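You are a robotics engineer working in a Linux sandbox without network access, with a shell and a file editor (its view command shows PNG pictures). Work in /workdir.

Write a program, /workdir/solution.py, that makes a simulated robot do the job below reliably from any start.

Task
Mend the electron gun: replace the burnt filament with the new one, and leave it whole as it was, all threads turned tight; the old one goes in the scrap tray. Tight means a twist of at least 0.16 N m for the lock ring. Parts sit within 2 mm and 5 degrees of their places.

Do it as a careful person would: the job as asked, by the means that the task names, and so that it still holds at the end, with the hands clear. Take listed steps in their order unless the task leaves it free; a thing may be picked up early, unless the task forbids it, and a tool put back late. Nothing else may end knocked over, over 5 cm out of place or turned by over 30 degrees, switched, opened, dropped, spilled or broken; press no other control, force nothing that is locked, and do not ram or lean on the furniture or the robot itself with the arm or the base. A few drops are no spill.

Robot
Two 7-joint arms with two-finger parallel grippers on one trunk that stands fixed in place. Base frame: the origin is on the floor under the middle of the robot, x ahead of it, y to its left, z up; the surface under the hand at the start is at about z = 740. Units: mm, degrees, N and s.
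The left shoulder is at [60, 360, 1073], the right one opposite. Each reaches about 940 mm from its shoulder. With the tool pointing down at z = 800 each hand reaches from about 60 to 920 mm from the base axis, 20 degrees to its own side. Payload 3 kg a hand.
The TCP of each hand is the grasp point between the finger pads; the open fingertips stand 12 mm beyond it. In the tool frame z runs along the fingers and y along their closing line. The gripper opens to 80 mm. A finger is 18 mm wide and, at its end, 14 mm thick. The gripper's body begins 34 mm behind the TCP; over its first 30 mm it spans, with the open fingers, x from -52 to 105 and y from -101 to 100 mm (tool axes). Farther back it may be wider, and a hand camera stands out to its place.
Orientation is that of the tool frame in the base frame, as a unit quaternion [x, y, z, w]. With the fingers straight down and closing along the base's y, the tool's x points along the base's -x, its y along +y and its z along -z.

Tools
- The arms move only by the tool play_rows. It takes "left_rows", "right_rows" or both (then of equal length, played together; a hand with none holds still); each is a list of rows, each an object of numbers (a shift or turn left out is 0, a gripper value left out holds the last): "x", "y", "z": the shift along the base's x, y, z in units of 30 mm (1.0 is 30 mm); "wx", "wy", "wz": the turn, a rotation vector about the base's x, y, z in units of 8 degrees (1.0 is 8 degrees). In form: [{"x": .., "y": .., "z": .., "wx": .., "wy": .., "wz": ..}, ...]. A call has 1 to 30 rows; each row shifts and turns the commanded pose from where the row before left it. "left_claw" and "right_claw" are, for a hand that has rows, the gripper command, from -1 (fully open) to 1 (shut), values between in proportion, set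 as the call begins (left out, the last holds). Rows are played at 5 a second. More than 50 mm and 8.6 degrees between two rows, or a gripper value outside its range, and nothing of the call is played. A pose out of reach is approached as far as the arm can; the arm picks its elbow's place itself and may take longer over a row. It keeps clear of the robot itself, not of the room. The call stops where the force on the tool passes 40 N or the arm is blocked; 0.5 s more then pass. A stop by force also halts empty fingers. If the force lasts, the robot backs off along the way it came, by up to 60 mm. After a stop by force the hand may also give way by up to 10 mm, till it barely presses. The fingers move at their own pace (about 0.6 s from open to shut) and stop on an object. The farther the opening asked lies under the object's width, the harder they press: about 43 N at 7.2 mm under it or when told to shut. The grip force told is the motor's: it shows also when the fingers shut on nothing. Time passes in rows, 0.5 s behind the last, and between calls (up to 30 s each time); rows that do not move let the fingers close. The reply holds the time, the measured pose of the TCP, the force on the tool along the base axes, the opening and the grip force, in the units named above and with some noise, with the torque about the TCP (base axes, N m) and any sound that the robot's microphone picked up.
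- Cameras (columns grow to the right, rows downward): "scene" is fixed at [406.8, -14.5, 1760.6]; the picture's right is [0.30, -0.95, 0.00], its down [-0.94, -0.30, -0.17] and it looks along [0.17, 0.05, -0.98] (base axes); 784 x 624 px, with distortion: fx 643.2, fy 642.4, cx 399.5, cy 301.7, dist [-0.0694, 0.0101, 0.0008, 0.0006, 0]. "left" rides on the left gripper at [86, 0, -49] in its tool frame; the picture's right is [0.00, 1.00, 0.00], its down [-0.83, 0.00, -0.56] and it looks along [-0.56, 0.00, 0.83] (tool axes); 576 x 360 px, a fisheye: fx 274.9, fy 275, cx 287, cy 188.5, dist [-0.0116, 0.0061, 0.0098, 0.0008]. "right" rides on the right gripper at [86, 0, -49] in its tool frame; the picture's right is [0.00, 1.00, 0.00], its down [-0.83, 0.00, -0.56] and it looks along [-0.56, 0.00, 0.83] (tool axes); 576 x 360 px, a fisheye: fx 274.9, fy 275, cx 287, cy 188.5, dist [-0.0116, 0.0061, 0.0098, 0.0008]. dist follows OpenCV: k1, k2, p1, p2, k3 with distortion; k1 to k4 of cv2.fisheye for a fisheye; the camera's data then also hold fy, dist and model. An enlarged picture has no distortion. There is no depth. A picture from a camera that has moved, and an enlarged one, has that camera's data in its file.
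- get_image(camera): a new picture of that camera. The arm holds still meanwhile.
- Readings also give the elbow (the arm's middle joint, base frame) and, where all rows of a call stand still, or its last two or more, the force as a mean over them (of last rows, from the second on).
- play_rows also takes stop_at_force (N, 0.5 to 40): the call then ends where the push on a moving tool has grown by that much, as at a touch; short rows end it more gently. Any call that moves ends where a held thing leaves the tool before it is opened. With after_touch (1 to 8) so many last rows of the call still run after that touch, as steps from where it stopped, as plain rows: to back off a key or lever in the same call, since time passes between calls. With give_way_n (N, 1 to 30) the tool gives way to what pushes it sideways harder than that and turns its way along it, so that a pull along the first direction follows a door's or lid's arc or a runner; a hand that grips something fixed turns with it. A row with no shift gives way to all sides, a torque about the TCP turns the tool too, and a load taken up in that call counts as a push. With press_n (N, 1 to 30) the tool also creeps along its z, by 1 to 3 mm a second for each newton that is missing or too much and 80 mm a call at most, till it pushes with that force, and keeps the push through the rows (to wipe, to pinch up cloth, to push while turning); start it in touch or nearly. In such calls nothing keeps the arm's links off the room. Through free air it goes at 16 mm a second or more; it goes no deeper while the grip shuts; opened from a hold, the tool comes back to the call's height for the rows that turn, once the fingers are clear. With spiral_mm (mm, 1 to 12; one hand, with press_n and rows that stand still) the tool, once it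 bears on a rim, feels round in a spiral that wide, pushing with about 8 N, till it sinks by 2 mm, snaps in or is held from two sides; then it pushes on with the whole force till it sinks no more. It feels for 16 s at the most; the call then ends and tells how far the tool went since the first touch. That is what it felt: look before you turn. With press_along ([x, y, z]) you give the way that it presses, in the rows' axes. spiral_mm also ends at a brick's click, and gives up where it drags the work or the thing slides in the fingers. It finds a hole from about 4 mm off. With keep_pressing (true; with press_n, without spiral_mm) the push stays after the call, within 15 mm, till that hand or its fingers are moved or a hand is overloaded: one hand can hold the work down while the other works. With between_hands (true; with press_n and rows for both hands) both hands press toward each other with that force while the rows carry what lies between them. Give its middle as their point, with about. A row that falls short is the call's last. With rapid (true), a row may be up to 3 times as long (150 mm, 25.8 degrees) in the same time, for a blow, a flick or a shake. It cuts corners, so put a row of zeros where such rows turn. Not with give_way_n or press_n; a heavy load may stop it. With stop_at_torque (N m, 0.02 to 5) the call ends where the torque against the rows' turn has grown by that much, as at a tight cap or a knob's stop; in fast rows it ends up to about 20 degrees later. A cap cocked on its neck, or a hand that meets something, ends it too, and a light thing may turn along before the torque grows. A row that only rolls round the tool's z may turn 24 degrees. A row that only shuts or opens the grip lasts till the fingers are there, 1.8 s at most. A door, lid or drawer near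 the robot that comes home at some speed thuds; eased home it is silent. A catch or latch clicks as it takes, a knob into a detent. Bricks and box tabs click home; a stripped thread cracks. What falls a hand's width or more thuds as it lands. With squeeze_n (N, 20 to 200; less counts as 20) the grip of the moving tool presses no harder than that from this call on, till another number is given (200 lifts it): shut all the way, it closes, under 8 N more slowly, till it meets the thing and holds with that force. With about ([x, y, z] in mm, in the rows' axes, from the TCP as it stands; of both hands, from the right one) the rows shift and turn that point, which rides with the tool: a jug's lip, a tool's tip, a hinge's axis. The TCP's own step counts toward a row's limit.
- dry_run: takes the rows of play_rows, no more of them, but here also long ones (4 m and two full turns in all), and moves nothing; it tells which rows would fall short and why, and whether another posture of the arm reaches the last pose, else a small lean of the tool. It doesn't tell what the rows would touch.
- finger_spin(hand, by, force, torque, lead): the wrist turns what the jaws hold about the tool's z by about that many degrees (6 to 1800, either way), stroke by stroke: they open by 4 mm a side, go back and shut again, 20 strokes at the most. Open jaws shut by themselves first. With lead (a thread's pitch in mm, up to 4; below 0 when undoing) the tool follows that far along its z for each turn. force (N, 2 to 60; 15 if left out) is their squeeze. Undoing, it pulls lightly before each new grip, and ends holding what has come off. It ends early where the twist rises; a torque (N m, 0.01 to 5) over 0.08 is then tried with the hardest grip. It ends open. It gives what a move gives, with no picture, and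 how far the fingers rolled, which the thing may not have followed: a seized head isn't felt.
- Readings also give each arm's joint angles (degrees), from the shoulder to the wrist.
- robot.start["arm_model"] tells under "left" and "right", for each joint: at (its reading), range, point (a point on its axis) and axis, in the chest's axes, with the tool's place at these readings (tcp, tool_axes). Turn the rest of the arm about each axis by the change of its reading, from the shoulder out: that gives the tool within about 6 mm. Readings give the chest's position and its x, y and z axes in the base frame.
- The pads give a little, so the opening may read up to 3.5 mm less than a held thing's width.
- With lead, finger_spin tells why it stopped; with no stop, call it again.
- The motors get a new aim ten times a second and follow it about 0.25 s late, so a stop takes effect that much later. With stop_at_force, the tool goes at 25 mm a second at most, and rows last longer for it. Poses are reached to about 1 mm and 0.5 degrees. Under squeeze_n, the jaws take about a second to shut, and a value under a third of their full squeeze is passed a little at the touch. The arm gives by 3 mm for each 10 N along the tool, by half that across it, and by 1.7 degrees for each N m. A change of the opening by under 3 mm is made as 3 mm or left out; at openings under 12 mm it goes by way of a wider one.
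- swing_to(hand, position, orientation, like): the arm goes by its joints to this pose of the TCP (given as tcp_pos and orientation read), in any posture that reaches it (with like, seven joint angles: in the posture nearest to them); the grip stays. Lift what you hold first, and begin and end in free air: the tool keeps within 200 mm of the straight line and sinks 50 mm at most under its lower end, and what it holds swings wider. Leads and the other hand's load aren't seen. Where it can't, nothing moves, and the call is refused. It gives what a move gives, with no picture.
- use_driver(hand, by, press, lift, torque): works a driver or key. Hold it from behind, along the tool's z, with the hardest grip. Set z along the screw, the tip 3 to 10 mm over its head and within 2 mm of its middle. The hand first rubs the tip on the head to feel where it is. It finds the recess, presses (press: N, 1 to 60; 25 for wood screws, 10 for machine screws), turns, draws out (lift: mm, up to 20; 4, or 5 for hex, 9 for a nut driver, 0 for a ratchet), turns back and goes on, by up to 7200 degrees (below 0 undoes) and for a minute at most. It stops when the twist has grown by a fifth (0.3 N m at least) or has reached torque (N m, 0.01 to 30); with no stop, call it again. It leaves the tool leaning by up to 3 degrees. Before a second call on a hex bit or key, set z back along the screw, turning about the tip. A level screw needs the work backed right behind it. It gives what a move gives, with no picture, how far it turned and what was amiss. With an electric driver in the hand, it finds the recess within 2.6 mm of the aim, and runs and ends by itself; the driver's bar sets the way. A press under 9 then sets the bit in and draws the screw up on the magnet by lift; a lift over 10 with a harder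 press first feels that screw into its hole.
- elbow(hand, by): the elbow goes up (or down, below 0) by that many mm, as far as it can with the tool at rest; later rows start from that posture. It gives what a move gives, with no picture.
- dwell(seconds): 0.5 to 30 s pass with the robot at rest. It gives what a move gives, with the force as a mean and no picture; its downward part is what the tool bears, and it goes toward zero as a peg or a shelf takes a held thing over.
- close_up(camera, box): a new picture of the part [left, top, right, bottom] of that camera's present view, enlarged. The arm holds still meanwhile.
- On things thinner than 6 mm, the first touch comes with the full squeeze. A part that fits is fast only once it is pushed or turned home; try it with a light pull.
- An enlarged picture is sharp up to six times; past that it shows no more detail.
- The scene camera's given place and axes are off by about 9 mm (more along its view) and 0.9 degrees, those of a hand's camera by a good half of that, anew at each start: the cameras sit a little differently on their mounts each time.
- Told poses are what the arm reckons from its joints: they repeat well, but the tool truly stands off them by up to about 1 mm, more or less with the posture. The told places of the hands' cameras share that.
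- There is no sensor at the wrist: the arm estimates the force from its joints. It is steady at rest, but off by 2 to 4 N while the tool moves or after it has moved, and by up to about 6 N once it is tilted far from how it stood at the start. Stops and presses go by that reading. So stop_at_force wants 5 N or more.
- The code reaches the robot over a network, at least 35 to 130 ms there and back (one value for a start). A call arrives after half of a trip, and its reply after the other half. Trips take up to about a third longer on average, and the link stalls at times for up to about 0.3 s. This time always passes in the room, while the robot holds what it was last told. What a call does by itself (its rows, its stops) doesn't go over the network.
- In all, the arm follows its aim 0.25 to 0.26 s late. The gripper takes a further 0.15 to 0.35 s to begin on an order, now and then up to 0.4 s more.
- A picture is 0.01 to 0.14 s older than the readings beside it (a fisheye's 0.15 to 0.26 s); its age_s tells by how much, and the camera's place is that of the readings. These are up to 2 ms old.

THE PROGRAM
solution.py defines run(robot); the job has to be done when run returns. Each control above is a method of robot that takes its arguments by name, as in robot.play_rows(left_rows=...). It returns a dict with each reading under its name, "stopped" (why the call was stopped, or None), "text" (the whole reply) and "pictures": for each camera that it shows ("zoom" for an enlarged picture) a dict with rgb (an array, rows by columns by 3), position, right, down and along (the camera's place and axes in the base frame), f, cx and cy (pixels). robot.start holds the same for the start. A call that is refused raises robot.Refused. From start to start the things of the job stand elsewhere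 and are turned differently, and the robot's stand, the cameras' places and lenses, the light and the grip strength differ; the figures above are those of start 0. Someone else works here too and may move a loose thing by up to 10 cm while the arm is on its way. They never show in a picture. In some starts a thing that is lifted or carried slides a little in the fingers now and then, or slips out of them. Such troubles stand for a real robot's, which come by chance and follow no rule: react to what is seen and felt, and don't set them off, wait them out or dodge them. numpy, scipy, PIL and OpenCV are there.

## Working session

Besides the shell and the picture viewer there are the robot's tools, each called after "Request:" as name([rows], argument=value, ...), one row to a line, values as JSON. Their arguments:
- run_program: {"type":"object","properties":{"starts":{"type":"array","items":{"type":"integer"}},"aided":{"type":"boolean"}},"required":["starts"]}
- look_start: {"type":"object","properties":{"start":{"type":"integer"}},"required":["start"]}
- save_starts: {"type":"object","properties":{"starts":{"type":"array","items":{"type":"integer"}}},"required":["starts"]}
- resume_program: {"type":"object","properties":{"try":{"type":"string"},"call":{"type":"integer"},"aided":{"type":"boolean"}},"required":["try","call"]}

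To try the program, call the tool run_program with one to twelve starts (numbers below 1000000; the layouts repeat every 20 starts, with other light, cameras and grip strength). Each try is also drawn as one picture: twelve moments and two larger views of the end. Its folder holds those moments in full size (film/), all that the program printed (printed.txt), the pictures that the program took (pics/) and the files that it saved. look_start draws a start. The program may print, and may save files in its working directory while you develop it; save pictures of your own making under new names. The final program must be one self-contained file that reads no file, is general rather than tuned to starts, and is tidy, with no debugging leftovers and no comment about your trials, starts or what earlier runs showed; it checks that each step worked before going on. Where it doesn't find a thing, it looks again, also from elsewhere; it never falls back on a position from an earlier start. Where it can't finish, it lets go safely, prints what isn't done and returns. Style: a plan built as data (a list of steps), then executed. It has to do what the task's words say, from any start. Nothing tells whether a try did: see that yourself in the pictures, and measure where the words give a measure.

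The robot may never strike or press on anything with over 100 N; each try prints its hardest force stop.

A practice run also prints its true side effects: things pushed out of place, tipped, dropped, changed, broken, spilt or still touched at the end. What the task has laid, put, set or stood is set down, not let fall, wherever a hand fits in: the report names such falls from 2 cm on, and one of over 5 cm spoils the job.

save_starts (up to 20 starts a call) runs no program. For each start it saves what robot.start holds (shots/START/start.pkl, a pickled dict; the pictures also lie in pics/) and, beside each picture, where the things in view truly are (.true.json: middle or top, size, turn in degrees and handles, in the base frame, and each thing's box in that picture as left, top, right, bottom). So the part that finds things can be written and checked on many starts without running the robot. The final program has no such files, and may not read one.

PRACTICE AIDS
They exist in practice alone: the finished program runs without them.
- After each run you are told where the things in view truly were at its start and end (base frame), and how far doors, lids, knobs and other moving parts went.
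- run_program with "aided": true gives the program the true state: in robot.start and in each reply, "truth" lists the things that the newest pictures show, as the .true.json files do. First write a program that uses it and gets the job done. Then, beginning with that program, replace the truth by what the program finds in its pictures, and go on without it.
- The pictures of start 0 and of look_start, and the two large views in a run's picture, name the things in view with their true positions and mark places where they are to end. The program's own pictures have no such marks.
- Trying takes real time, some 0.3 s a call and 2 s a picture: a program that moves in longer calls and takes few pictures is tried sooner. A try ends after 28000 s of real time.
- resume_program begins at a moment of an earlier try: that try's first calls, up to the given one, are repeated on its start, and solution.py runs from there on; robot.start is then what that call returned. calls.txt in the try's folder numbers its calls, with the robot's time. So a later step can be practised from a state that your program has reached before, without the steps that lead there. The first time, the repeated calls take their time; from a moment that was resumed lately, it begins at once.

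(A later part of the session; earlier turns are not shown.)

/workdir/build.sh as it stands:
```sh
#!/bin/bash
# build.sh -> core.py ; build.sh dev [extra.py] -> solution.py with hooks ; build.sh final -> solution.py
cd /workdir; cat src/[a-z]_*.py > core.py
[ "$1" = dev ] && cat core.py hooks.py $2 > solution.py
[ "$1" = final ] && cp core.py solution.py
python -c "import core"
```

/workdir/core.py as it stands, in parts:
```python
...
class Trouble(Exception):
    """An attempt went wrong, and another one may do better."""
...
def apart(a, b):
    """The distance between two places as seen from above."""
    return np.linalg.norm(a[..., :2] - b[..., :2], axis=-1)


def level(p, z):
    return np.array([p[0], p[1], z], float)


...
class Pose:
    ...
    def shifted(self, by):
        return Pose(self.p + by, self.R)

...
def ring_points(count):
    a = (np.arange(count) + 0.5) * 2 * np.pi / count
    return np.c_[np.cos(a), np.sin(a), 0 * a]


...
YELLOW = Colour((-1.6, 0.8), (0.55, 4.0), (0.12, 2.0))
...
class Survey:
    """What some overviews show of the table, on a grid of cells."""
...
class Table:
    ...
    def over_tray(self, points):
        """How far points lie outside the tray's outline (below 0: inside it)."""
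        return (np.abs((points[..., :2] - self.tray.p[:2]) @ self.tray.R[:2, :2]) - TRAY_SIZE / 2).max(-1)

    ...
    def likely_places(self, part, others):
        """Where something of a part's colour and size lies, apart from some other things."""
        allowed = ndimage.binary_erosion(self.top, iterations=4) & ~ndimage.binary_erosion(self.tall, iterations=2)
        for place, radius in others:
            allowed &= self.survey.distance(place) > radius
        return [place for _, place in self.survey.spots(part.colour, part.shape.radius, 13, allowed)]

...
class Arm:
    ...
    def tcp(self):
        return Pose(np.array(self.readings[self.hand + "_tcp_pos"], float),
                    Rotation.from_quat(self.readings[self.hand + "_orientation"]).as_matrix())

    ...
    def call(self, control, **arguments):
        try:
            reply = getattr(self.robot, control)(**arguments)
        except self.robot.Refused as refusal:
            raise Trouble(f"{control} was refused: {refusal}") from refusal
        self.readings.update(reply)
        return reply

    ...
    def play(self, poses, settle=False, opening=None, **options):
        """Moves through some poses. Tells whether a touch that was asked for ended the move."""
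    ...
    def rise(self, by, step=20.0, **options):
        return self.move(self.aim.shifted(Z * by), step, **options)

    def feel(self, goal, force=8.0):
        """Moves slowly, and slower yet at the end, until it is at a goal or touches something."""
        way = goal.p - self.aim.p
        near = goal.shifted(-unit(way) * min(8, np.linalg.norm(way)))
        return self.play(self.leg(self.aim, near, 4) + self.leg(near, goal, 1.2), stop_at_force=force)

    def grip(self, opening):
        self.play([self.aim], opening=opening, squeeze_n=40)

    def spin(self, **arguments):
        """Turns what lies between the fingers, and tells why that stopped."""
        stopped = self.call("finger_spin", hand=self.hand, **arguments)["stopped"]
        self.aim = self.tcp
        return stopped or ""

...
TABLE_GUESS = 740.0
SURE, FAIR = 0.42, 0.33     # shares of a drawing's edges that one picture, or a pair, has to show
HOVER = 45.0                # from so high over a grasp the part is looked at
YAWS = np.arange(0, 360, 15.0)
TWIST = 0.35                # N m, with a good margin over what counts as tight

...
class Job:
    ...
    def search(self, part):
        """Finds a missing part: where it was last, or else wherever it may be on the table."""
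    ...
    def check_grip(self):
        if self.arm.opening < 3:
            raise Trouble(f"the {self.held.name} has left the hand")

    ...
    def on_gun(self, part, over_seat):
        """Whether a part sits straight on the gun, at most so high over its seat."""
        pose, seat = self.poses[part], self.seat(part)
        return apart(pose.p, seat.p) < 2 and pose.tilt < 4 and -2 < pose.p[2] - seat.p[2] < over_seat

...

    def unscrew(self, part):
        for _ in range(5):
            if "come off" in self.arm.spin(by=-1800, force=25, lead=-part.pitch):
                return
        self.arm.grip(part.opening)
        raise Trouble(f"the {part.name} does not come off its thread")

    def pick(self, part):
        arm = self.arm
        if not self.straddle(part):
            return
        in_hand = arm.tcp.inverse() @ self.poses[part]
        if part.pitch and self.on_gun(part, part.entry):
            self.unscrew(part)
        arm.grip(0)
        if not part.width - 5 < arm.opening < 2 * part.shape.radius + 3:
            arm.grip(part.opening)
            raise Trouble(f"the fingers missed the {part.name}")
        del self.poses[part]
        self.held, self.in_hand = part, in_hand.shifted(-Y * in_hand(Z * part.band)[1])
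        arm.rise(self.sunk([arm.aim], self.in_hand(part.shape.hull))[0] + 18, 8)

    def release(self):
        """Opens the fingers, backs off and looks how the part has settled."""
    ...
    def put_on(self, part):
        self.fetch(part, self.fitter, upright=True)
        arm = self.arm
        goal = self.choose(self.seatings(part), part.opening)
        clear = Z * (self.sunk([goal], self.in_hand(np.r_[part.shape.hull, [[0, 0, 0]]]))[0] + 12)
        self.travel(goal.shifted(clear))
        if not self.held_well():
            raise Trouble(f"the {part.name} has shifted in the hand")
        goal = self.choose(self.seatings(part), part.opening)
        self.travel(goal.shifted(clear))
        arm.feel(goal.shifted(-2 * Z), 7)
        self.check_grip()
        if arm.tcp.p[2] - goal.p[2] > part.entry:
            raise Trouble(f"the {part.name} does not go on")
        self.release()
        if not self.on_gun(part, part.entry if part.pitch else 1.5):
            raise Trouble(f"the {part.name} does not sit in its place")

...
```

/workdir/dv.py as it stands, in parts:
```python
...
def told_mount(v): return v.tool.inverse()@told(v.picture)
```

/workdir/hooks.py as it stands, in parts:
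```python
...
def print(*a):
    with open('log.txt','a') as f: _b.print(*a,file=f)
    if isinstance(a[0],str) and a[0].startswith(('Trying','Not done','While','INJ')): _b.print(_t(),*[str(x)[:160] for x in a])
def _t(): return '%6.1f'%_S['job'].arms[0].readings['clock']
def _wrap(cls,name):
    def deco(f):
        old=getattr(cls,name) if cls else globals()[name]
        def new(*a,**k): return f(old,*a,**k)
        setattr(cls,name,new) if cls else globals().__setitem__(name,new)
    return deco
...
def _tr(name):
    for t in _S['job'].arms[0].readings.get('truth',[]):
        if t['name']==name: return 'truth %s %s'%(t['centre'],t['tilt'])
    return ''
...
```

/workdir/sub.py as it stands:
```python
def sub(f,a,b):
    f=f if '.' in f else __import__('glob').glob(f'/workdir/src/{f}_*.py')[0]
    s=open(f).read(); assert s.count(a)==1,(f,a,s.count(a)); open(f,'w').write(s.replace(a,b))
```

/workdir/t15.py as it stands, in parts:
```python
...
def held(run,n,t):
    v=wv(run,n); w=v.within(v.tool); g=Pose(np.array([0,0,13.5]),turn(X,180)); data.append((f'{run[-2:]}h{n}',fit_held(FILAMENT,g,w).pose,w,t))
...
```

Request:
run_program(starts=[64,67,70,75,65,76,63,68,69,72,61,73], aided=true)

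```text
start 64: the program ran to its end; ended at 517 s after 239 calls; force stops 0; side effects: none; picture: runs/015_start64/film.png
truly, at the start (base frame, mm): new filament middle [560.0, -47.0, 753.0], turned -161.0 degrees; dust cover middle [720.0, 100.0, 846.0], turned -90.0 degrees; lock ring middle [720.0, 100.0, 823.0], turned -90.0 degrees; gun scrap top [763.0, -189.0, 744.0], turned -57.0 degrees; scrap tray middle [763.0, -189.0, 753.0], turned -57.0 degrees; filament holder middle [702.0, -49.0, 747.0], turned -87.0 degrees
truly, at the end (base frame, mm): new filament middle [720.0, 100.0, 830.0], turned -87.0 degrees; dust cover middle [720.0, 99.0, 846.0], turned -90.0 degrees; lock ring middle [720.0, 100.0, 823.0], turned 150.0 degrees; burnt filament middle [767.0, -189.0, 757.0], turned -149.0 degrees; gun scrap top [763.0, -189.0, 744.0], turned -57.0 degrees

start 67: the program ran to its end; ended at 497 s after 243 calls; force stops 0; side effects: none; picture: runs/015_start67/film.png
truly, at the start (base frame, mm): new filament middle [518.0, -134.0, 753.0], turned 5.0 degrees; dust cover middle [570.0, 100.0, 846.0], turned -90.0 degrees; lock ring middle [570.0, 100.0, 823.0], turned -90.0 degrees; gun scrap top [617.0, -191.0, 744.0], turned -83.0 degrees; leaflet middle [824.0, 171.0, 873.0], turned -101.0 degrees; scrap tray middle [617.0, -191.0, 753.0], turned -83.0 degrees; filament holder middle [522.0, -76.0, 747.0], turned -90.0 degrees
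truly, at the end (base frame, mm): new filament middle [570.0, 100.0, 830.0], turned 89.0 degrees; dust cover middle [570.0, 99.0, 846.0], turned -89.0 degrees; lock ring middle [570.0, 100.0, 823.0], turned -99.0 degrees; burnt filament middle [620.0, -192.0, 757.0], turned 149.0 degrees; gun scrap top [617.0, -191.0, 744.0], turned -83.0 degrees

start 70: the program ran to its end; ended at 759 s after 269 calls; force stops 0; side effects: none; picture: runs/015_start70/film.png
truly, at the start (base frame, mm): new filament middle [605.0, -54.0, 751.0], turned 5.0 degrees; dust cover middle [720.0, 50.0, 846.0], turned -90.0 degrees; lock ring middle [720.0, 50.0, 823.0], turned -90.0 degrees; gun scrap top [841.0, -196.0, 744.0], turned -70.0 degrees; filament holder middle [648.0, -108.0, 747.0], turned -129.0 degrees; leaflet middle [950.0, 125.0, 873.0], turned -80.0 degrees
truly, at the end (base frame, mm): new filament middle [720.0, 50.0, 830.0], turned 94.0 degrees; dust cover middle [720.0, 50.0, 846.0], turned -90.0 degrees; lock ring middle [720.0, 50.0, 823.0], turned -162.0 degrees; burnt filament middle [844.0, -197.0, 757.0], turned 162.0 degrees; gun scrap top [841.0, -196.0, 744.0], turned -70.0 degrees
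 348.1 Trying to unscrew the lock ring and take it off: the lock ring does not come off its thread

start 75: the program ran to its end; ended at 479 s after 246 calls; force stops 0; side effects: none; picture: runs/015_start75/film.png
truly, at the start (base frame, mm): new filament middle [484.0, 60.0, 753.0], turned 11.0 degrees; dust cover middle [570.0, 200.0, 846.0], turned -90.0 degrees; lock ring middle [570.0, 200.0, 823.0], turned -90.0 degrees; gun scrap top [721.0, -42.0, 744.0], turned -90.0 degrees; filament holder middle [477.0, -1.0, 747.0], turned -118.0 degrees; leaflet middle [840.0, 257.0, 873.0], turned -81.0 degrees; scrap tray middle [721.0, -42.0, 753.0], turned -90.0 degrees
truly, at the end (base frame, mm): new filament middle [570.0, 200.0, 830.0], turned 90.0 degrees; dust cover middle [571.0, 200.0, 846.0], turned -91.0 degrees; lock ring middle [570.0, 200.0, 823.0], turned -116.0 degrees; burnt filament middle [723.0, -41.0, 757.0], turned 149.0 degrees; gun scrap top [721.0, -42.0, 744.0], turned -90.0 degrees
 189.3 Trying to take off the spacer ring: stopped in row 13 (right hand): the held thing left the tool; the commanded pose is now the measured one

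start 65: the program ran to its end; ended at 534 s after 240 calls; force stops 0; side effects: none; picture: runs/015_start65/film.png
truly, at the start (base frame, mm): new filament middle [663.0, -177.0, 753.0], turned 25.0 degrees; dust cover middle [670.0, 150.0, 846.0], turned -90.0 degrees; lock ring middle [670.0, 150.0, 823.0], turned -90.0 degrees; gun scrap top [706.0, 6.0, 744.0], turned -13.0 degrees; filament holder middle [562.0, 35.0, 747.0], turned -76.0 degrees; scrap tray middle [706.0, 6.0, 753.0], turned -13.0 degrees
truly, at the end (base frame, mm): new filament middle [670.0, 150.0, 830.0], turned 88.0 degrees; spacer ring middle [670.0, 150.0, 838.0], turned -90.0 degrees; grid cup middle [670.0, 150.0, 840.0], turned -90.0 degrees; dust cover middle [670.0, 150.0, 846.0], turned -90.0 degrees; lock ring middle [670.0, 150.0, 823.0], turned -114.0 degrees; burnt filament middle [710.0, 6.0, 757.0], turned 136.0 degrees; gun scrap top [706.0, 6.0, 744.0], turned -13.0 degrees

start 76: the program ran to its end; ended at 522 s after 256 calls; force stops 0; side effects: none; picture: runs/015_start76/film.png
truly, at the start (base frame, mm): new filament middle [631.0, 66.0, 753.0], turned -87.0 degrees; dust cover middle [620.0, 200.0, 846.0], turned -90.0 degrees; lock ring middle [620.0, 200.0, 823.0], turned -90.0 degrees; gun scrap top [765.0, -37.0, 744.0], turned -83.0 degrees; filament holder middle [562.0, -20.0, 747.0], turned -88.0 degrees; scrap tray middle [765.0, -37.0, 753.0], turned -83.0 degrees
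truly, at the end (base frame, mm): new filament middle [620.0, 200.0, 830.0], turned -90.0 degrees; dust cover middle [620.0, 200.0, 846.0], turned -90.0 degrees; lock ring middle [620.0, 200.0, 823.0], turned 34.0 degrees; burnt filament middle [768.0, -38.0, 757.0], turned -149.0 degrees; gun scrap top [765.0, -37.0, 744.0], turned -83.0 degrees
 324.3 Trying to put back the spacer ring: stopped in row 3 (left hand): the held thing left the tool; the commanded pose is now the measured one

start 63: the program ran to its end; ended at 543 s after 257 calls; force stops 0; side effects: none; picture: runs/015_start63/film.png
truly, at the start (base frame, mm): new filament middle [527.0, -97.0, 753.0], turned 58.0 degrees; dust cover middle [570.0, 200.0, 846.0], turned -90.0 degrees; lock ring middle [570.0, 200.0, 823.0], turned -90.0 degrees; gun scrap top [634.0, 11.0, 744.0], turned -93.0 degrees; scrap tray middle [634.0, 11.0, 753.0], turned -93.0 degrees; filament holder middle [521.0, 18.0, 747.0], turned -70.0 degrees; leaflet middle [765.0, 304.0, 873.0], turned -93.0 degrees
truly, at the end (base frame, mm): new filament middle [570.0, 200.0, 830.0], turned 90.0 degrees; spacer ring middle [570.0, 201.0, 838.0], turned -90.0 degrees; grid cup middle [570.0, 201.0, 840.0], turned -118.0 degrees; dust cover middle [570.0, 201.0, 846.0], turned -90.0 degrees; lock ring middle [570.0, 200.0, 823.0], turned 128.0 degrees; burnt filament middle [637.0, 11.0, 757.0], turned -119.0 degrees; gun scrap top [634.0, 11.0, 744.0], turned -93.0 degrees
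 204.0 Trying to take off the grid cup: stopped in row 7 (right hand): the held thing left the tool; the commanded pose is now the measured one

start 68: the program ran to its end; ended at 454 s after 227 calls; force stops 0; side effects: none; picture: runs/015_start68/film.png
truly, at the start (base frame, mm): new filament middle [535.0, 48.0, 753.0], turned -13.0 degrees; dust cover middle [570.0, 150.0, 846.0], turned -90.0 degrees; lock ring middle [570.0, 150.0, 823.0], turned -90.0 degrees; gun scrap top [633.0, -42.0, 744.0], turned 114.0 degrees; scrap tray middle [633.0, -42.0, 753.0], turned 114.0 degrees; filament holder middle [485.0, -73.0, 747.0], turned -69.0 degrees; leaflet middle [826.0, 64.0, 873.0], turned -88.0 degrees
truly, at the end (base frame, mm): new filament middle [570.0, 150.0, 830.0], turned 87.0 degrees; dust cover middle [570.0, 150.0, 846.0], turned -90.0 degrees; lock ring middle [570.0, 150.0, 823.0], turned -99.0 degrees; burnt filament middle [635.0, -43.0, 757.0], turned 148.0 degrees; gun scrap top [633.0, -42.0, 744.0], turned 114.0 degrees
 170.0 Trying to take off the grid cup: the grid cup touched something too early

start 69: the program ran to its end; ended at 552 s after 276 calls; force stops 0; side effects: none; picture: runs/015_start69/film.png
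truly, at the start (base frame, mm): new filament middle [607.0, -104.0, 753.0], turned 144.0 degrees; dust cover middle [620.0, 0.0, 846.0], turned -90.0 degrees; lock ring middle [620.0, 0.0, 823.0], turned -90.0 degrees; gun scrap top [765.0, -261.0, 744.0], turned -110.0 degrees; filament holder middle [575.0, -248.0, 747.0], turned -121.0 degrees; scrap tray middle [765.0, -261.0, 753.0], turned -110.0 degrees; leaflet middle [852.0, 53.0, 873.0], turned -87.0 degrees
truly, at the end (base frame, mm): new filament middle [620.0, 0.0, 830.0], turned 91.0 degrees; grid cup middle [620.0, 0.0, 840.0], turned -85.0 degrees; dust cover middle [620.0, 0.0, 846.0], turned -90.0 degrees; lock ring middle [620.0, 0.0, 823.0], turned 153.0 degrees; burnt filament middle [767.0, -260.0, 757.0], turned -119.0 degrees; gun scrap top [765.0, -261.0, 744.0], turned -110.0 degrees
 211.4 Trying to take off the spacer ring: stopped in row 5 (right hand): the held thing left the tool; the commanded pose is now the measured one

start 72: the program ran to its end; ended at 463 s after 222 calls; force stops 0; side effects: none; picture: runs/015_start72/film.png
truly, at the start (base frame, mm): new filament middle [463.0, 97.0, 753.0], turned 148.0 degrees; dust cover middle [570.0, 100.0, 846.0], turned -90.0 degrees; lock ring middle [570.0, 100.0, 823.0], turned -90.0 degrees; gun scrap top [640.0, -85.0, 744.0], turned -123.0 degrees; filament holder middle [512.0, -53.0, 747.0], turned -101.0 degrees; scrap tray middle [640.0, -85.0, 753.0], turned -123.0 degrees; leaflet middle [827.0, 74.0, 873.0], turned -89.0 degrees
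truly, at the end (base frame, mm): new filament middle [570.0, 100.0, 830.0], turned -90.0 degrees; dust cover middle [571.0, 100.0, 845.0], turned -91.0 degrees; lock ring middle [570.0, 100.0, 823.0], turned 101.0 degrees; burnt filament middle [644.0, -84.0, 757.0], turned 150.0 degrees; gun scrap top [640.0, -85.0, 744.0], turned -123.0 degrees

start 61: the program ran to its end; ended at 495 s after 230 calls; force stops 0; side effects: none; picture: runs/015_start61/film.png
truly, at the start (base frame, mm): new filament middle [655.0, -68.0, 753.0], turned 14.0 degrees; dust cover middle [670.0, 50.0, 846.0], turned -90.0 degrees; lock ring middle [670.0, 50.0, 823.0], turned -90.0 degrees; gun scrap top [778.0, -146.0, 744.0], turned -106.0 degrees; filament holder middle [578.0, -119.0, 747.0], turned -63.0 degrees; scrap tray middle [778.0, -146.0, 753.0], turned -106.0 degrees
truly, at the end (base frame, mm): new filament middle [670.0, 51.0, 830.0], turned 90.0 degrees; dust cover middle [670.0, 51.0, 846.0], turned -90.0 degrees; lock ring middle [670.0, 50.0, 823.0], turned -118.0 degrees; burnt filament middle [781.0, -146.0, 757.0], turned 134.0 degrees; gun scrap top [778.0, -146.0, 744.0], turned -106.0 degrees
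 288.3 Trying to plug in the new filament: the new filament does not go on

start 73: the program ran to its end; ended at 492 s after 225 calls; force stops 0; side effects: none; picture: runs/015_start73/film.png
truly, at the start (base frame, mm): new filament middle [496.0, -149.0, 753.0], turned 104.0 degrees; dust cover middle [570.0, 0.0, 846.0], turned -90.0 degrees; lock ring middle [570.0, 0.0, 823.0], turned -90.0 degrees; gun scrap top [722.0, -254.0, 744.0], turned -92.0 degrees; leaflet middle [815.0, 35.0, 873.0], turned -88.0 degrees; filament holder middle [552.0, -191.0, 747.0], turned -88.0 degrees; scrap tray middle [722.0, -254.0, 753.0], turned -92.0 degrees
truly, at the end (base frame, mm): new filament middle [570.0, 0.0, 830.0], turned 89.0 degrees; dust cover middle [570.0, 0.0, 846.0], turned -90.0 degrees; lock ring middle [570.0, 0.0, 823.0], turned 94.0 degrees; burnt filament middle [723.0, -255.0, 757.0], turned 179.0 degrees; gun scrap top [722.0, -254.0, 744.0], turned -92.0 degrees
```

```bash
cd /workdir; sed -n '11,40p' runs/015_start70/log.txt | cut -c1-190; for s in 61 68; do echo == $s; grep -B7 -A9 '^Trying' runs/015_start$s/log.txt | cut -c1-170; done
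```

```text
Done: find the gun, the scrap tray and the new filament
  30.5   saw w10 x1 dust cover [720.4  50.7 846.1] tilt 0.1 share 0.77  truth [720.0, 50.0, 846.0] 0
  35.5   feel right [720.4  50.7 849.6] yaw 0 lean 0  off [-0.4  0.4  0.4] j7 36.4
  39.2   held w11 dust cover True [-0.3  0.   4.7] askew 0.1 share 0.67 moved [0.1 0.  0.3] w 45.0 
  45.9   feel right [563.7  84.  758.8] yaw 0 lean 0  off [ 0.1 -0.1  0.3] j7 48.9
  48.7   saw w12 x1 dust cover [563.9  84.  754.6] tilt 0.1 share 0.78  truth [564.0, 84.0, 754.0] 0
Done: take off the dust cover
  51.1   saw w13 x1 lock ring [719.4  50.6 824.6] tilt 0.6 share 0.66  truth [720.0, 50.0, 823.0] 0
  56.3   feel right [719.4  50.6 830.1] yaw 0 lean 0  off [0.7 0.2 0. ] j7 35.4
 123.5     ! finger_spin  ['fingers rolled: -960.0', 'strokes: 6'] [720.4  50.6 834.1] 68.7 [-1.8, -0.2, -1.9]
 192.1     ! finger_spin  ['fingers rolled: -503.0', 'strokes: 7'] [721.6  50.5 838. ] 67.8 [0.1, 0.3, 0.5]
 270.2     ! finger_spin  ['fingers rolled: -772.0', 'strokes: 7'] [720.3  50.8 845.9] 67.8 [0.5, -1.0, -1.4]
 282.6     ! finger_spin it turns too hard, or the strokes slip, at about 0.54 N m ['fingers rolled: -15.0', 'strokes: 2'] [721.2  53.7 849.4] 66.3 [-0.6, -0.6, -0.4]
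 346.9     ! finger_spin  ['fingers rolled: -760.0', 'strokes: 5'] [720.2  50.5 852.5] 57.0 [0.4, -0.8, -1.6]
Trying to unscrew the lock ring and take it off: the lock ring does not come off its thread
 351.4   saw w14 x1 lock ring [721.6  50.7 829.1] tilt 0.1 share 0.64  truth [720.0, 50.0, 828.0] 0
 357.0   feel right [721.6  50.7 834.6] yaw -150 lean 0  off [0.1 0.5 0.1] j7 -167.3
 406.9     ! finger_spin it has come off its thread and is still held ['fingers rolled: -441.0', 'strokes: 6'] [721.4  50.6 842.1] 53.4 [0.5, -0.1, -2.8]
 409.5   held w15 lock ring True [ 0.1 -0.   7.9] askew 0.3 share 0.67 moved [ 0.5 -0.   2.3] w 53.4 
 416.9   feel right [546.  170.9 756. ] yaw -135 lean 0  off [ 0.3 -0.2  0.8] j7 -159.5
 419.7   saw w16 x1 lock ring [546.7 170.6 749.1] tilt 0.5 share 0.57  truth [545.0, 170.0, 748.0] 0
Done: unscrew the lock ring and take it off
 423.1   saw w17 x1 grid cup [721.4  49.7 840.2] tilt 0.4 share 0.61  truth [720.0, 50.0, 840.0] 0
 428.3   feel right [721.4  49.7 844.7] yaw -150 lean 0  off [-0.1  0.6  0.3] j7 -167.1
 431.9   held w18 grid cup True [-0.4  0.   6.5] askew 0.7 share 0.61 moved [-0.2  0.   0.2] w 37.8 
 438.9   feel right [ 714.4 -164.9  760.6] yaw -165 lean 1  off [-0.2  0.3  0.8] j7 -161.6
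 441.7   saw w19 x1 grid cup [ 714.3 -165.   756.1] tilt 0.8 share 0.50  truth [713.0, -165.0, 755.0] 0
Done: take off the grid cup
 444.8   saw w20 x1 spacer ring [721.2  49.8 837.9] tilt 0.3 share 0.75  truth [720.0, 50.0, 838.0] 0
 450.0   feel right [721.2  49.8 846.4] yaw -165 lean 0  off [-0.1  0.5  0.1] j7 -153.0
== 61
 266.0   saw w30 x1 new filament [655.8 -67.5 754.3] tilt 0.5 share 0.64 spin 15 shade 1.00 truth [655.0, -68.0, 753.0] 0
 272.3   saw w31 x1 new filament [655.2 -68.3 754.5] tilt 0.5 share 0.72 spin 15 shade 1.02 truth [655.0, -68.0, 753.0] 0
 277.4   feel right [655.2 -68.3 761.5] yaw 45 lean 0  off [0.8 0.5 0.1] j7 -14.9
 280.1   held w32 new filament True [ 0.7 -0.   8.9] askew 0.1 share 0.64 moved [-0.3 -0.  -0.2] w 26.7 spin 31
 284.4   held w33 new filament True [ 0.7 -0.1  8.9] askew 0.2 share 0.57 moved [-0.1 -0.1  0.1] w 26.7 spin 31
 288.3     ! play_rows stopped in row 8 (right hand): the force on the tool changed by as muc [] [670.   51.7 844.2] 26.7 [0.2, -1.3, 0.5]
 288.3   feel right [669.7  51.5 835.3] yaw -239 lean 0 touch off [0.3 0.2 8.9] j7 -77.2
Trying to plug in the new filament: the new filament does not go on
 289.5   held w34 new filament True [ 0.7 -0.1  8.9] askew 0.7 share 0.63 moved [ 0.  0. -0.] w 26.7 spin -149
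 291.4   held w35 new filament True [ 0.9 -0.1  8.8] askew 0.8 share 0.57 moved [ 0.1 -0.  -0.1] w 26.7 spin 31
 295.9   feel right [669.6  51.6 835.2] yaw -239 lean 1  off [ 0.3 -0.3  2.8] j7 -77.5
 299.1   saw w36 x1 new filament [669.8  50.9 830.7] tilt 0.6 share 0.55 spin -90 shade 0.87 truth [670.0, 51.0, 830.0] 0
Done: plug in the new filament
 302.7   saw w37 x1 spacer ring [452.9  35.2 744.5] tilt 0.6 share 0.78  truth [453.0, 35.0, 744.0] 0
 308.1   feel right [452.9  35.2 753.5] yaw -240 lean 0  off [ 0.   0.1 -0.4] j7 -56.1
 311.0   held w38 spacer ring True [-0.1 -0.1  8.7] askew 0.4 share 0.78 moved [-0.1 -0.1  0.1] w 31.2 
 314.8   held w39 spacer ring True [-0.2 -0.1  8.9] askew 0.4 share 0.82 moved [-0.1 -0.   0.1] w 31.2 
== 68
 152.5   saw w15 x1 lock ring [411.1 135.  748.4] tilt 0.5 share 0.52  truth [411.0, 134.0, 748.0] 0
Done: unscrew the lock ring and take it off
 155.5   saw w16 x1 grid cup [570.6 149.8 839.4] tilt 0.4 share 0.54  truth [570.0, 150.0, 840.0] 0
 160.4   feel right [570.6 149.8 843.9] yaw -135 lean 0  off [-0.1  0.6  0.6] j7 -161.1
 163.6   held w17 grid cup True [-0.6  0.1  6.9] askew 0.6 share 0.61 moved [-0.3  0.1  0.3] w 36.5 
 170.0     ! play_rows stopped in row 9 (right hand): the force on the tool changed by as muc [] [396.3  48.8 765.7] 36.5 [-0.7, 0.9, -2.0]
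 170.0   feel right [396.5  48.5 760.2] yaw -135 lean 0 touch off [-0.2  0.3  5.5] j7 -141.5
Trying to take off the grid cup: the grid cup touched something too early
 171.2   held w18 grid cup True [-0.6  0.1 11.9] askew 0.5 share 0.58 moved [ 0. -0.  5.] w 36.5 
 175.8   feel right [354.5   6.5 765.1] yaw -135 lean 0  off [ 0.1 -0.1  0.6] j7 -138.2
 178.7   saw w19 x1 grid cup [354.2   6.  755.2] tilt 0.3 share 0.55  truth [354.0, 6.0, 755.0] 0
Done: take off the grid cup
 181.7   saw w20 x1 spacer ring [570.1 149.8 837.1] tilt 0.3 share 0.70  truth [570.0, 150.0, 838.0] 0
 186.7   feel right [570.1 149.8 845.6] yaw -135 lean 0  off [ 0.2  0.1 -0.2] j7 -161.1
 189.9   held w21 spacer ring True [0. 0. 8.] askew 0.3 share 0.73 moved [ 0.3  0.  -0.3] w 30.4 
 196.3   feel right [348.  198.  751.7] yaw -135 lean 0  off [ 0.3 -0.7  0.8] j7 -134.6
 199.0   saw w22 x1 spacer ring [347.9 197.3 744.3] tilt 0.4 share 0.74  truth [348.0, 197.0, 744.0] 0
```

```bash
cd /workdir; for s in 75 76 63 69; do echo == $s; grep -B4 -A9 '^Trying' runs/015_start$s/log.txt | cut -c1-150; done; grep -h mount runs/015_*/log.txt | awk '{printf "%s", substr($0,15) (NR%4?" |":"\n")}'
```

```text
== 75
 177.7   saw w19 x1 spacer ring [569.6 200.3 836.5] tilt 0.1 share 0.76  truth [570.0, 200.0, 838.0] 0
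 182.5   feel right [569.6 200.3 845. ] yaw -150 lean 0  off [0.  0.  0.1] j7 -148.0
 185.5   held w20 spacer ring True [0.2 0.1 8. ] askew 0.5 share 0.81 moved [ 0.2  0.1 -0.7] w 31.2 
 189.3     ! play_rows stopped in row 13 (right hand): the held thing left the tool; the comm [] [371.6 288.1 782.4] 0.0 [-1.9, -1.4, 0.8]
Trying to take off the spacer ring: stopped in row 13 (right hand): the held thing left the tool; the commanded pose is now the measured one
 195.5   saw w22 x2 spacer ring [380.3 275.2 744.8] tilt 0.7 share 0.55  truth [380.0, 275.0, 744.0] 0
 200.3   saw w23 x1 spacer ring [380.1 276.  744. ] tilt 0.2 share 0.81  truth [380.0, 275.0, 744.0] 0
 205.0   feel right [380.1 276.  752.5] yaw -240 lean 0  off [-0.6  0.6  0.9] j7 -45.5
 207.7   held w24 spacer ring True [ 1.2 -0.   9.2] askew 0.2 share 0.80 moved [ 0.4 -0.  -0.2] w 31.2 
 211.6   feel right [371.4 289.  752.7] yaw -240 lean 0  off [-0.2  0.2  0.6] j7 -44.3
 214.1   saw w25 x1 spacer ring [372.  288.1 744.4] tilt 0.2 share 0.80  truth [372.0, 288.0, 744.0] 0
Done: take off the spacer ring
 216.9   saw w26 x1 burnt filament [569.5 200.7 830.5] tilt 0.2 share 0.63 spin 92 shade 0.35 truth [570.0, 200.0, 830.0] 0
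 219.8   saw w27 x1 burnt filament [569.8 200.3 830.4] tilt 0.2 share 0.67 spin -89 shade 0.33 truth [570.0, 200.0, 830.0] 0
== 76
Done: plug in the new filament
 316.1   saw w38 x1 spacer ring [521.6 327.5 743.9] tilt 0.4 share 0.82  truth [522.0, 327.0, 744.0] 0
 321.3   feel left [521.6 327.5 752.4] yaw 60 lean 0  off [0.  0.  0.1] j7 52.3
 324.3     ! play_rows stopped in row 3 (left hand): the held thing left the tool; the comman [] [521.2 327.5 770.7] 0.0 [-0.4, 0.7, -1.5]
Trying to put back the spacer ring: stopped in row 3 (left hand): the held thing left the tool; the commanded pose is now the measured one
 330.7   saw w40 x2 spacer ring [520.6 327.1 744.7] tilt 0.7 share 0.55  truth [521.0, 327.0, 744.0] 0
 335.4   saw w41 x1 spacer ring [521.2 326.8 743.9] tilt 0.2 share 0.82  truth [521.0, 327.0, 744.0] 0
 340.5   feel left [521.2 326.8 752.4] yaw -30 lean 0  off [0.3 0.2 0.7] j7 -22.4
 342.9   held w42 spacer ring True [0.1 0.1 9. ] askew 0.6 share 0.79 moved [-0.   0.1 -0.1] w 30.4 
 346.2   held w43 spacer ring True [0.1 0.1 9. ] askew 0.6 share 0.74 moved [ 0. -0. -0.] w 30.4 
 350.6   feel left [619.9 199.8 844.5] yaw -28 lean 0  off [-0.2 -0.4  1.7] j7 -9.3
 353.9   saw w44 x1 spacer ring [619.9 199.6 836.9] tilt 0.4 share 0.81  truth [620.0, 200.0, 838.0] 0
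Done: put back the spacer ring
 356.9   saw w45 x1 grid cup [462.4 227.7 755. ] tilt 0.3 share 0.67  truth [462.0, 228.0, 755.0] 0
== 63
 193.4   saw w16 x1 grid cup [569.9 200.4 839.1] tilt 0.3 share 0.54  truth [570.0, 200.0, 840.0] 0
 198.4   feel right [569.9 200.4 843.6] yaw -135 lean 0  off [-0.4  0.1 -0.1] j7 -162.1
 201.2   held w17 grid cup True [ 0.4 -0.1  5.7] askew 0.3 share 0.57 moved [ 0.1 -0.1 -0.2] w 36.9 
 204.0     ! play_rows stopped in row 7 (right hand): the held thing left the tool; the comma [] [432.3  77.8 844. ] 0.0 [0.0, -1.4, -0.8]
Trying to take off the grid cup: stopped in row 7 (right hand): the held thing left the tool; the commanded pose is now the measured one
 210.5   NO w19 x2 grid cup [420.8  93.3 771.7] tilt 121.0 share 0.05  truth [394.0, 95.0, 755.0] 0
 235.6   tray w23 [635.1   9.5 739.8] 88 
 235.6   spots w23 [(0.83, [393.0, 93.0]), (0.44, [969.0, -411.0]), (0.42, [609.0, 243.0]), (0.42, [888.0, -27.0])]
 243.4   saw w25 x2 grid cup [394.3  94.8 755.3] tilt 0.4 share 0.46  truth [394.0, 95.0, 755.0] 0
 249.1   saw w26 x1 grid cup [394.1  95.1 754.8] tilt 0.6 share 0.52  truth [394.0, 95.0, 755.0] 0
 254.0   feel right [394.1  95.2 759.3] yaw 90 lean 0  off [ 0.2  0.6 -0.2] j7 0.1
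 257.1   held w27 grid cup True [ 1.2 -0.1  5.3] askew 0.5 share 0.55 moved [ 0.5 -0.1 -0.5] w 38.0 
 261.7   feel right [359.9  73.2 758.3] yaw 90 lean 0  off [-0.3  0.1  1.1] j7 4.8
 264.3   saw w28 x1 grid cup [359.8  72.6 755. ] tilt 0.4 share 0.54  truth [360.0, 72.0, 755.0] 0
== 69
 201.4   saw w19 x1 spacer ring [619.3   1.  837.4] tilt 0.4 share 0.67  truth [620.0, 0.0, 838.0] 0
 206.3   feel right [619.3   1.  845.9] yaw -150 lean 0  off [0.6 0.2 0.3] j7 -155.5
 209.2   held w20 spacer ring True [-0.6 -0.2  9.3] askew 0.8 share 0.74 moved [ 0.  -0.2  0.6] w 30.9 
 211.4     ! play_rows stopped in row 5 (right hand): the held thing left the tool; the comma ['heard: thud'] [536.1 -71.5 830.6] 0.0 [-0.4, 1.7, -0.9
Trying to take off the spacer ring: stopped in row 5 (right hand): the held thing left the tool; the commanded pose is now the measured one
 219.4   NO w22 x2 spacer ring [556.5 -61.5 760.8] tilt 119.7 share 0.15  
 243.6   tray w26 [ 760.7 -264.8  739.7] 70 truth [765.0, -261.0, 753.0] 0
 243.6   spots w26 [(0.49, [714.0, -294.0]), (0.48, [744.0, -207.0]), (0.45, [462.0, -471.0]), (0.43, [813.0, -234.0])]
 250.7   NO w28 x2 spacer ring [ 717.4 -305.   759.1] tilt 82.2 share 0.23  truth [466.0, -465.0, 756.0] 90
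 262.8   NO w30 x2 spacer ring [ 734.  -214.7  749.1] tilt 70.8 share 0.15  truth [466.0, -465.0, 756.0] 90
 271.9   saw w32 x2 spacer ring [ 465.9 -464.   756.4] tilt 89.8 share 0.61  truth [466.0, -465.0, 756.0] 90
 278.1   saw w33 x1 spacer ring [ 465.5 -464.4  755.8] tilt 89.6 share 0.76  truth [466.0, -465.0, 756.0] 90
 282.7   feel right [ 463.8 -464.   764.1] yaw -11 lean 12  off [0.6 0.3 0.5] j7 13.9
 285.4   held w34 spacer ring False [ 0.4 -0.1  9.5] askew 78.3 share 0.75 moved [-0.2 -0.1  0.6] w 30.3 
 w1 [ 90.6   3.3 -54.9] 0.71 | w2 [ 90.6   3.2 -55.2] 0.67 | w5 [ 92.1   1.1 -55.6] 0.77 | w6 [ 92.1   1.3 -55.7] 0.78
 w1 [ 95.4   2.1 -52.5] 0.74 | w2 [ 95.2   2.1 -52.4] 0.71 | w5 [ 84.8  -2.3 -48.7] 0.8 | w6 [ 84.7  -2.3 -48.6] 0.79
 w1 [ 90.4   4.6 -46.4] 0.74 | w2 [ 90.4   4.7 -46.1] 0.72 | w5 [ 85.2  -1.3 -46.5] 0.77 | w6 [ 85.1  -1.3 -46.4] 0.77
 w1 [ 89.5  -3.3 -55.9] 0.65 | w2 [ 89.4  -3.1 -55.8] 0.64 | w5 [ 90.5  -4.6 -54. ] 0.71 | w6 [ 90.3  -4.6 -53.9] 0.68
 w1 [ 79.9   0.1 -42.7] 0.68 | w2 [ 80.    0.1 -42.6] 0.66 | w5 [ 90.3  -2.  -61. ] 0.76 | w6 [ 90.3  -2.  -61. ] 0.71
 w1 [ 92.8  -0.4 -47. ] 0.76 | w2 [ 93.   -0.5 -47.2] 0.72 | w5 [ 83.7  -7.2 -44.2] 0.67 | w6 [ 83.8  -7.3 -44.5] 0.64
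 w1 [ 77.2   1.4 -40. ] 0.66 | w2 [ 77.2   1.6 -39.8] 0.68 | w5 [ 83.1   2.  -49.2] 0.67 | w6 [ 82.9   2.  -49.1] 0.66
 w1 [ 86.1  -1.8 -57.7] 0.68 | w2 [ 85.9  -1.8 -57.5] 0.69 | w5 [ 90.5  -1.9 -48. ] 0.72 | w6 [ 90.4  -1.8 -47.8] 0.75
 w1 [ 88.2  -8.4 -56.8] 0.79 | w2 [ 88.2  -8.6 -56.7] 0.71 | w5 [ 85.   -1.7 -51.3] 0.66 | w6 [ 84.9  -1.7 -51.2] 0.61
 w1 [ 78.4   1.2 -38.1] 0.74 | w2 [ 78.4   1.2 -38.2] 0.75 | w5 [ 83.5   2.8 -49.8] 0.7 | w6 [ 83.5   2.8 -50. ] 0.64
 w1 [ 88.6   2.2 -47.1] 0.76 | w2 [ 88.6   2.3 -46.9] 0.71 | w5 [ 90.4   1.7 -52.9] 0.75 | w6 [ 90.    1.8 -52.9] 0.72
 w1 [ 87.2  -1.5 -45.2] 0.79 | w2 [ 87.4  -1.6 -45.3] 0.73 | w5 [ 84.7  -2.1 -43. ] 0.8 | w6 [ 84.8  -2.1 -43.1] 0.76
```

```bash
cd /workdir; for d in runs/015_*; do echo -n "${d: -2}: "; grep -E "finger_spin|feel.*(82[0-9]|83[0-9])\.[0-9]?.*yaw" $d/log.txt | grep -B1 finger_spin | grep -v '^--' | python -c "
import sys,re
o=[]
for l in sys.stdin:
    if 'feel' in l: m=re.search(r'\[(.*?)\].*j7 (\S+)',l); o.append('| %s j7 %s:'%(' '.join(m[1].split()),m[2]))
    else:
        m=re.search(r'spin (.*?) \[.fingers rolled: (\S+).0., .strokes: (\d+).*?\] \[(.*?)\] (\S+)',l); p=m[4].split(); o.append('%s/%s(%s)%s'%(m[2],m[3],','.join(p),m[1][:12].replace('it has come ','OFF').replace('the twist at','TQ')))
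print(' '.join(o))"; done; grep -A3 -B3 finger_spin runs/015_start70/calls.txt | head -30 | cut -c1-200
```

```text
61: | 668.9 50.8 830. j7 40.7: -970/6(669.4,50.5,833.2) -530/4(669.8,51.1,838.7)OFF | 670.2 50.1 833.9 j7 -75.8: 1100/7(669.9,51.2,830.9) 47/2(669.9,51.5,831.1)TQ
63: | 569.2 200.2 829.1 j7 53.8: -801/6(569.9,201.,832.3) -590/6(569.8,200.3,838.9)OFF | 569.9 199.7 833.8 j7 -10.9: 1030/7(569.4,200.8,829.2) 87/3(569.9,200.4,828.1)TQ
64: | 720.1 100.2 828.8 j7 24.8: -821/7(720.3,99.9,832.9) -540/4(720.,100.4,840.3)OFF | 719.6 99.6 833.6 j7 62.3: 1112/8(720.2,99.2,828.5)TQ
65: | 669.9 150.7 828.8 j7 22.5: -830/6(670.,150.1,832.7) -659/8(670.,151.1,836.8) -240/2(669.9,151.1,841.9)OFF | 669.8 150.6 833.3 j7 83.0: 1080/8(669.9,150.6,828.)TQ
67: | 569.2 99.9 829. j7 49.3: -980/6(569.6,100.,832.9) -180/2(569.3,100.5,837.9)OFF | 569.9 99.5 833.8 j7 -65.0: 1100/7(569.6,100.,829.8) 31/2(569.6,100.6,828.9)TQ
68: | 569.3 150.2 829.3 j7 52.4: -980/6(570.1,150.5,833.8) -180/2(570.1,149.5,838.6)OFF | 570.3 149.3 833.8 j7 -76.1: 1110/7(570.2,149.7,829.2) 37/2(570.2,149.8,828.5)TQ
69: | 618.6 0.5 829.1 j7 41.2: -970/6(619.9,0.9,833.5) -420/5(619.8,-0.1,840.7)OFF | 618.6 0.7 833.8 j7 64.7: 980/6(619.4,0.6,829.2) 94/3(619.9,1.1,828.7)TQ
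70: | 719.4 50.6 830.1 j7 35.4: -960/6(720.4,50.6,834.1) -503/7(721.6,50.5,838.) -772/7(720.3,50.8,845.9) -15/2(721.2,53.7,849.4)it turns too -760/5(720.2,50.5,852.5) | 721.6 50.7 834.6 j7 -167.3: -441/6(721.4,50.6,842.1)OFF | 721.5 50. 834.5 j7 -137.2: 1082/8(721.,50.9,830.6)TQ
72: | 569.3 99.8 828.9 j7 47.7: -980/6(570.2,100.5,832.6) -420/5(569.7,100.9,838.7)OFF | 571.2 99.3 833.3 j7 -64.0: 1100/7(570.4,99.6,829.1) 41/2(570.4,99.7,828.8)TQ
73: | 569. -0.2 829.1 j7 45.6: -980/6(569.9,-0.2,832.9) -502/7(569.5,0.,836.2) -250/2(569.3,0.1,842.1)OFF | 570.1 -0.9 833.8 j7 -55.6: 1076/8(570.3,-0.4,830.6)TQ
75: | 569.4 200.1 829.1 j7 52.1: -980/6(570.,200.,834.2) -170/2(570.3,200.4,839.4)OFF | 570.3 200. 833.8 j7 -77.7: 1100/7(570.,199.9,830.1) 31/2(569.6,200.2,830.8)TQ
76: | 619. 200.2 828.8 j7 20.1: -840/6(620.1,199.9,831.8) -360/3(619.8,200.1,837.1)OFF | 619.3 200.3 833.5 j7 -9.3: 1110/7(619.8,201.3,831.6) 1/2(619.6,200.9,831.1)TQ
44 52.1 s dry_run
45 52.9 s play_rows
46 56.3 s play_rows
47 123.5 s finger_spin
48 192.1 s finger_spin
49 270.2 s finger_spin
50 282.6 s finger_spin
51 346.9 s finger_spin
52 348.1 s play_rows
53 349.3 s play_rows
54 349.7 s dry_run
--
57 352.5 s dry_run
58 353.6 s play_rows
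59 357.0 s play_rows
60 406.9 s finger_spin
61 407.7 s play_rows
62 409.5 s play_rows
63 409.6 s close_up
--
244 649.3 s dry_run
245 650.1 s play_rows
246 653.5 s play_rows
247 727.7 s finger_spin
248 728.5 s play_rows
249 730.1 s play_rows
250 730.2 s close_up
```

```bash
cd /workdir; grep -A32 '^Trying' runs/015_start69/log.txt | tail -24 | cut -c1-150; grep -h "cannot reach" runs/015_*/log.txt | wc -l; grep -h -E "saw .* x1" runs/015_*/log.txt | python -c "
import sys,re,collections
d=collections.defaultdict(list)
for l in sys.stdin:
    m=re.search(r'x1 (.*?) \[(.*?)\] tilt \S+ share (\S+)',l); z=float(m[2].split()[2]); d[m[1],z>800].append(float(m[3]))
for k,v in sorted(d.items()): print(k,len(v),sorted(v)[:6])"; grep -h "  NO" runs/015_*/log.txt | cut -c1-140
```

```text
 285.4   held w34 spacer ring False [ 0.4 -0.1  9.5] askew 78.3 share 0.75 moved [-0.2 -0.1  0.6] w 30.3 
 291.0   feel right [ 471.8 -433.7  757.1] yaw -15 lean -45  off [ 0.6 -0.   0.9] j7 12.0
 293.8   saw w35 x1 spacer ring [ 462.  -431.7  744.5] tilt 11.1 share 0.53  
Done: take off the spacer ring
 297.8   saw w36 x1 burnt filament [619.1  -0.  830.5] tilt 0.5 share 0.53 spin 88 shade 0.25 
 300.6   saw w37 x1 burnt filament [619.2   0.6 830.4] tilt 0.5 share 0.56 spin 89 shade 0.28 
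 305.7   feel right [619.2   0.6 837.4] yaw 59 lean 0  off [-0.1  0.3  0.2] j7 -5.9
 308.8   held w38 burnt filament True [ 0.2 -0.1  9.7] askew 0.6 share 0.58 moved [-0.1 -0.1  0.5] w 26.5 spin 150
 313.2   tray w39 [ 766.  -260.5  739.7] 70 truth [765.0, -261.0, 753.0] 0
 317.6   feel right [ 766.1 -260.4  763.9] yaw 30 lean 1  off [0.2 0.9 1.3] j7 -6.4
 320.1   saw w40 x1 burnt filament [ 766.  -259.7  757.9] tilt 0.4 share 0.55 spin 60 shade 0.27 truth [767.0, -260.0, 757.0] 0
 323.9   tray w41 [ 767.  -261.2  739.7] 70 truth [765.0, -261.0, 753.0] 0
Done: put the burnt filament in the scrap tray
 330.4   socket w43 [619.4   0.8 823.5] spin 89.9 share 0.60
Done: find the holes of the socket
 333.5   saw w44 x1 new filament [ 607.  -103.4  754. ] tilt 0.5 share 0.59 spin 141 shade 0.99 truth [607.0, -104.0, 753.0] 0
 336.1   saw w45 x1 new filament [ 606.8 -103.1  753.8] tilt 0.4 share 0.60 spin 142 shade 1.06 truth [607.0, -104.0, 753.0] 0
 341.5   feel right [ 606.8 -103.1  760.8] yaw -248 lean 0  off [ 0.7 -0.   0.2] j7 -56.0
 344.4   held w46 new filament True [ 0.2 -0.1  9.2] askew 0.5 share 0.58 moved [ 0.5 -0.1  0. ] w 26.5 spin -31
 348.1   held w47 new filament True [ 0.2 -0.1  9.3] askew 0.6 share 0.42 moved [-0.   0.   0.1] w 26.5 spin 150
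 353.0   feel right [619.4   0.9 835.2] yaw 60 lean 1  off [ 0.6 -0.3  2.5] j7 -7.4
 356.0   saw w48 x1 new filament [619.5   0.4 830.3] tilt 0.5 share 0.45 spin 90 shade 0.87 truth [620.0, 0.0, 830.0] 0
Done: plug in the new filament
 360.1   saw w49 x1 spacer ring [ 461.8 -431.2  744. ] tilt 0.5 share 0.78  
0
('burnt filament', False) 16 [0.53, 0.55, 0.55, 0.56, 0.56, 0.59]
('burnt filament', True) 24 [0.48, 0.51, 0.51, 0.53, 0.53, 0.53]
('dust cover', False) 24 [0.68, 0.71, 0.71, 0.72, 0.72, 0.72]
('dust cover', True) 36 [0.61, 0.62, 0.63, 0.65, 0.65, 0.65]
('grid cup', False) 26 [0.43, 0.46, 0.48, 0.49, 0.5, 0.5]
('grid cup', True) 24 [0.51, 0.52, 0.52, 0.52, 0.54, 0.54]
('lock ring', False) 24 [0.47, 0.5, 0.5, 0.51, 0.52, 0.53]
('lock ring', True) 49 [0.61, 0.62, 0.62, 0.62, 0.63, 0.63]
('new filament', False) 28 [0.56, 0.58, 0.58, 0.59, 0.6, 0.6]
('new filament', True) 12 [0.43, 0.45, 0.46, 0.47, 0.48, 0.49]
('spacer ring', False) 28 [0.53, 0.69, 0.7, 0.74, 0.74, 0.75]
('spacer ring', True) 24 [0.66, 0.67, 0.68, 0.69, 0.7, 0.72]
 210.5   NO w19 x2 grid cup [420.8  93.3 771.7] tilt 121.0 share 0.05  truth [394.0, 95.0, 755.0] 0
 244.5   NO w30 x1 new filament [ 516.4 -132.3  753.9] tilt 8.1 share 0.29 spin -0 shade 1.02 truth [518.0, -134.0, 753.0] 43
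 219.4   NO w22 x2 spacer ring [556.5 -61.5 760.8] tilt 119.7 share 0.15  
 250.7   NO w28 x2 spacer ring [ 717.4 -305.   759.1] tilt 82.2 share 0.23  truth [466.0, -465.0, 756.0] 90
 262.8   NO w30 x2 spacer ring [ 734.  -214.7  749.1] tilt 70.8 share 0.15  truth [466.0, -465.0, 756.0] 90
 505.5   NO w31 x1 new filament [605.3 -54.7 756. ] tilt 7.7 share 0.17 spin -0 shade 1.04 truth [605.0, -54.0, 751.0] 144
 253.3   NO w34 x1 new filament [483.9  57.  751.4] tilt 2.1 share 0.11 spin 0 shade 0.86 truth [484.0, 60.0, 753.0] 44
```

```bash
cd /workdir; python - <<'E'
from sub import sub
sub('g','''    def unscrew(self, part):
        for _ in range(5):
            if "come off" in self.arm.spin(by=-1800, force=25, lead=-part.pitch):
                return
        self.arm.grip(part.opening)
        raise Trouble(f"the {part.name} does not come off its thread")
''','''    def unscrew(self, part):
        """Undoes a straddled part by one bout. Tells whether it is off its thread, and held."""
        arm = self.arm
        if not self.on_gun(part, THREAD - 1):
            arm.grip(0)
            if not arm.feel(arm.aim.shifted(8 * Z)):
                return True
            arm.grip(part.opening)
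            arm.rise(-2)
        if "come off" in arm.spin(by=-620, force=25, lead=-part.pitch):
            return True
        arm.grip(part.opening)
        return False
''')
sub('g','''        if part.pitch and self.on_gun(part, part.entry):
            self.unscrew(part)
''','''        if part.pitch and self.on_gun(part, part.entry) and not self.unscrew(part):
            return
''')
sub('g','''TWIST = 0.35 ''','''THREAD = 5.0                # the lock ring's way along its thread
TWIST = 0.35 ''')
sub('g','''        arm.feel(goal.shifted(-2 * Z), 7)
        self.check_grip()
        if arm.tcp.p[2] - goal.p[2] > part.entry:
            raise Trouble(f"the {part.name} does not go on")
        self.release()
''','''        for aside in (np.zeros(3), *(1.3 * ring_points(6)[[0, 3, 1, 4, 2, 5]])):
            arm.play([Pose(level(goal.p + aside, arm.aim.p[2]), goal.R)])
            arm.feel(goal.shifted(aside - 2 * Z), 7)
            self.check_grip()
            if arm.tcp.p[2] - goal.p[2] < part.entry:
                break
            arm.rise(4)
        else:
            raise Trouble(f"the {part.name} does not go on")
        self.release()
''')
sub('g',"SURE, FAIR = 0.42, 0.33","SURE, FAIR = 0.38, 0.33")
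sub('e','''        for place, radius in others:
''','''        if part.colour is YELLOW:
            allowed &= self.over_tray(Survey.PLACES) > 12
        for place, radius in others:
''')
E
cat > inj.py <<'E'

# ---- dev: injected drops
import random as _r
_I={'rng':None,'done':set(),'step':None}
_co=carry_out
def carry_out(job,words,*a):
    if _I['rng'] is None: _I['rng']=_r.Random(float(job.arms[0].told_mount.p.sum()+job.arms[0].lens['rgb'].sum())+_SEED)
    _I['step']=words; _I['armed']=_I['rng'].random()<_PROB.get(words.split()[-1],0.5)
    return _co(job,words,*a)
_SEED=0; _PROB={}
@_wrap(Job,'travel')
def _(old,s,goal,opening=None):
    if not (s.held and _I['armed'] and apart(goal.p,s.arm.aim.p)>60): return old(s,goal,opening)
    _I['armed']=False; arm=s.arm; R=_I['rng']; got=[]
    arm.play=lambda poses,**k: got.extend(poses)
    old(s,goal,opening); del arm.play
    k=R.randrange(len(got)); 
    near=[i for i,p in enumerate(got) if apart(p.p,s.socket.p)<90]
    if near and R.random()<0.5: k=R.choice(near)
    k=min(k,len(got)-2)
    if k: arm.play(got[:k])
    arm.play(got[k:k+3],opening=s.held.width+12); arm.grip(0)
    arm.call('dwell',seconds=2); arm.call('get_image',camera='scene')
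    print('INJ drop',s.held.name,'at',got[k].p-s.socket.p,_tr(s.held.name))
    arm.aim=arm.tcp
    raise Trouble('left')
E
sed -i "s/('Trying','Not done','While','INJ')): _b/('Trying','Not done','While')) and not a[0].endswith(': left'): _b/" hooks.py
./build.sh dev inj.py
```

```text
(no output)
```

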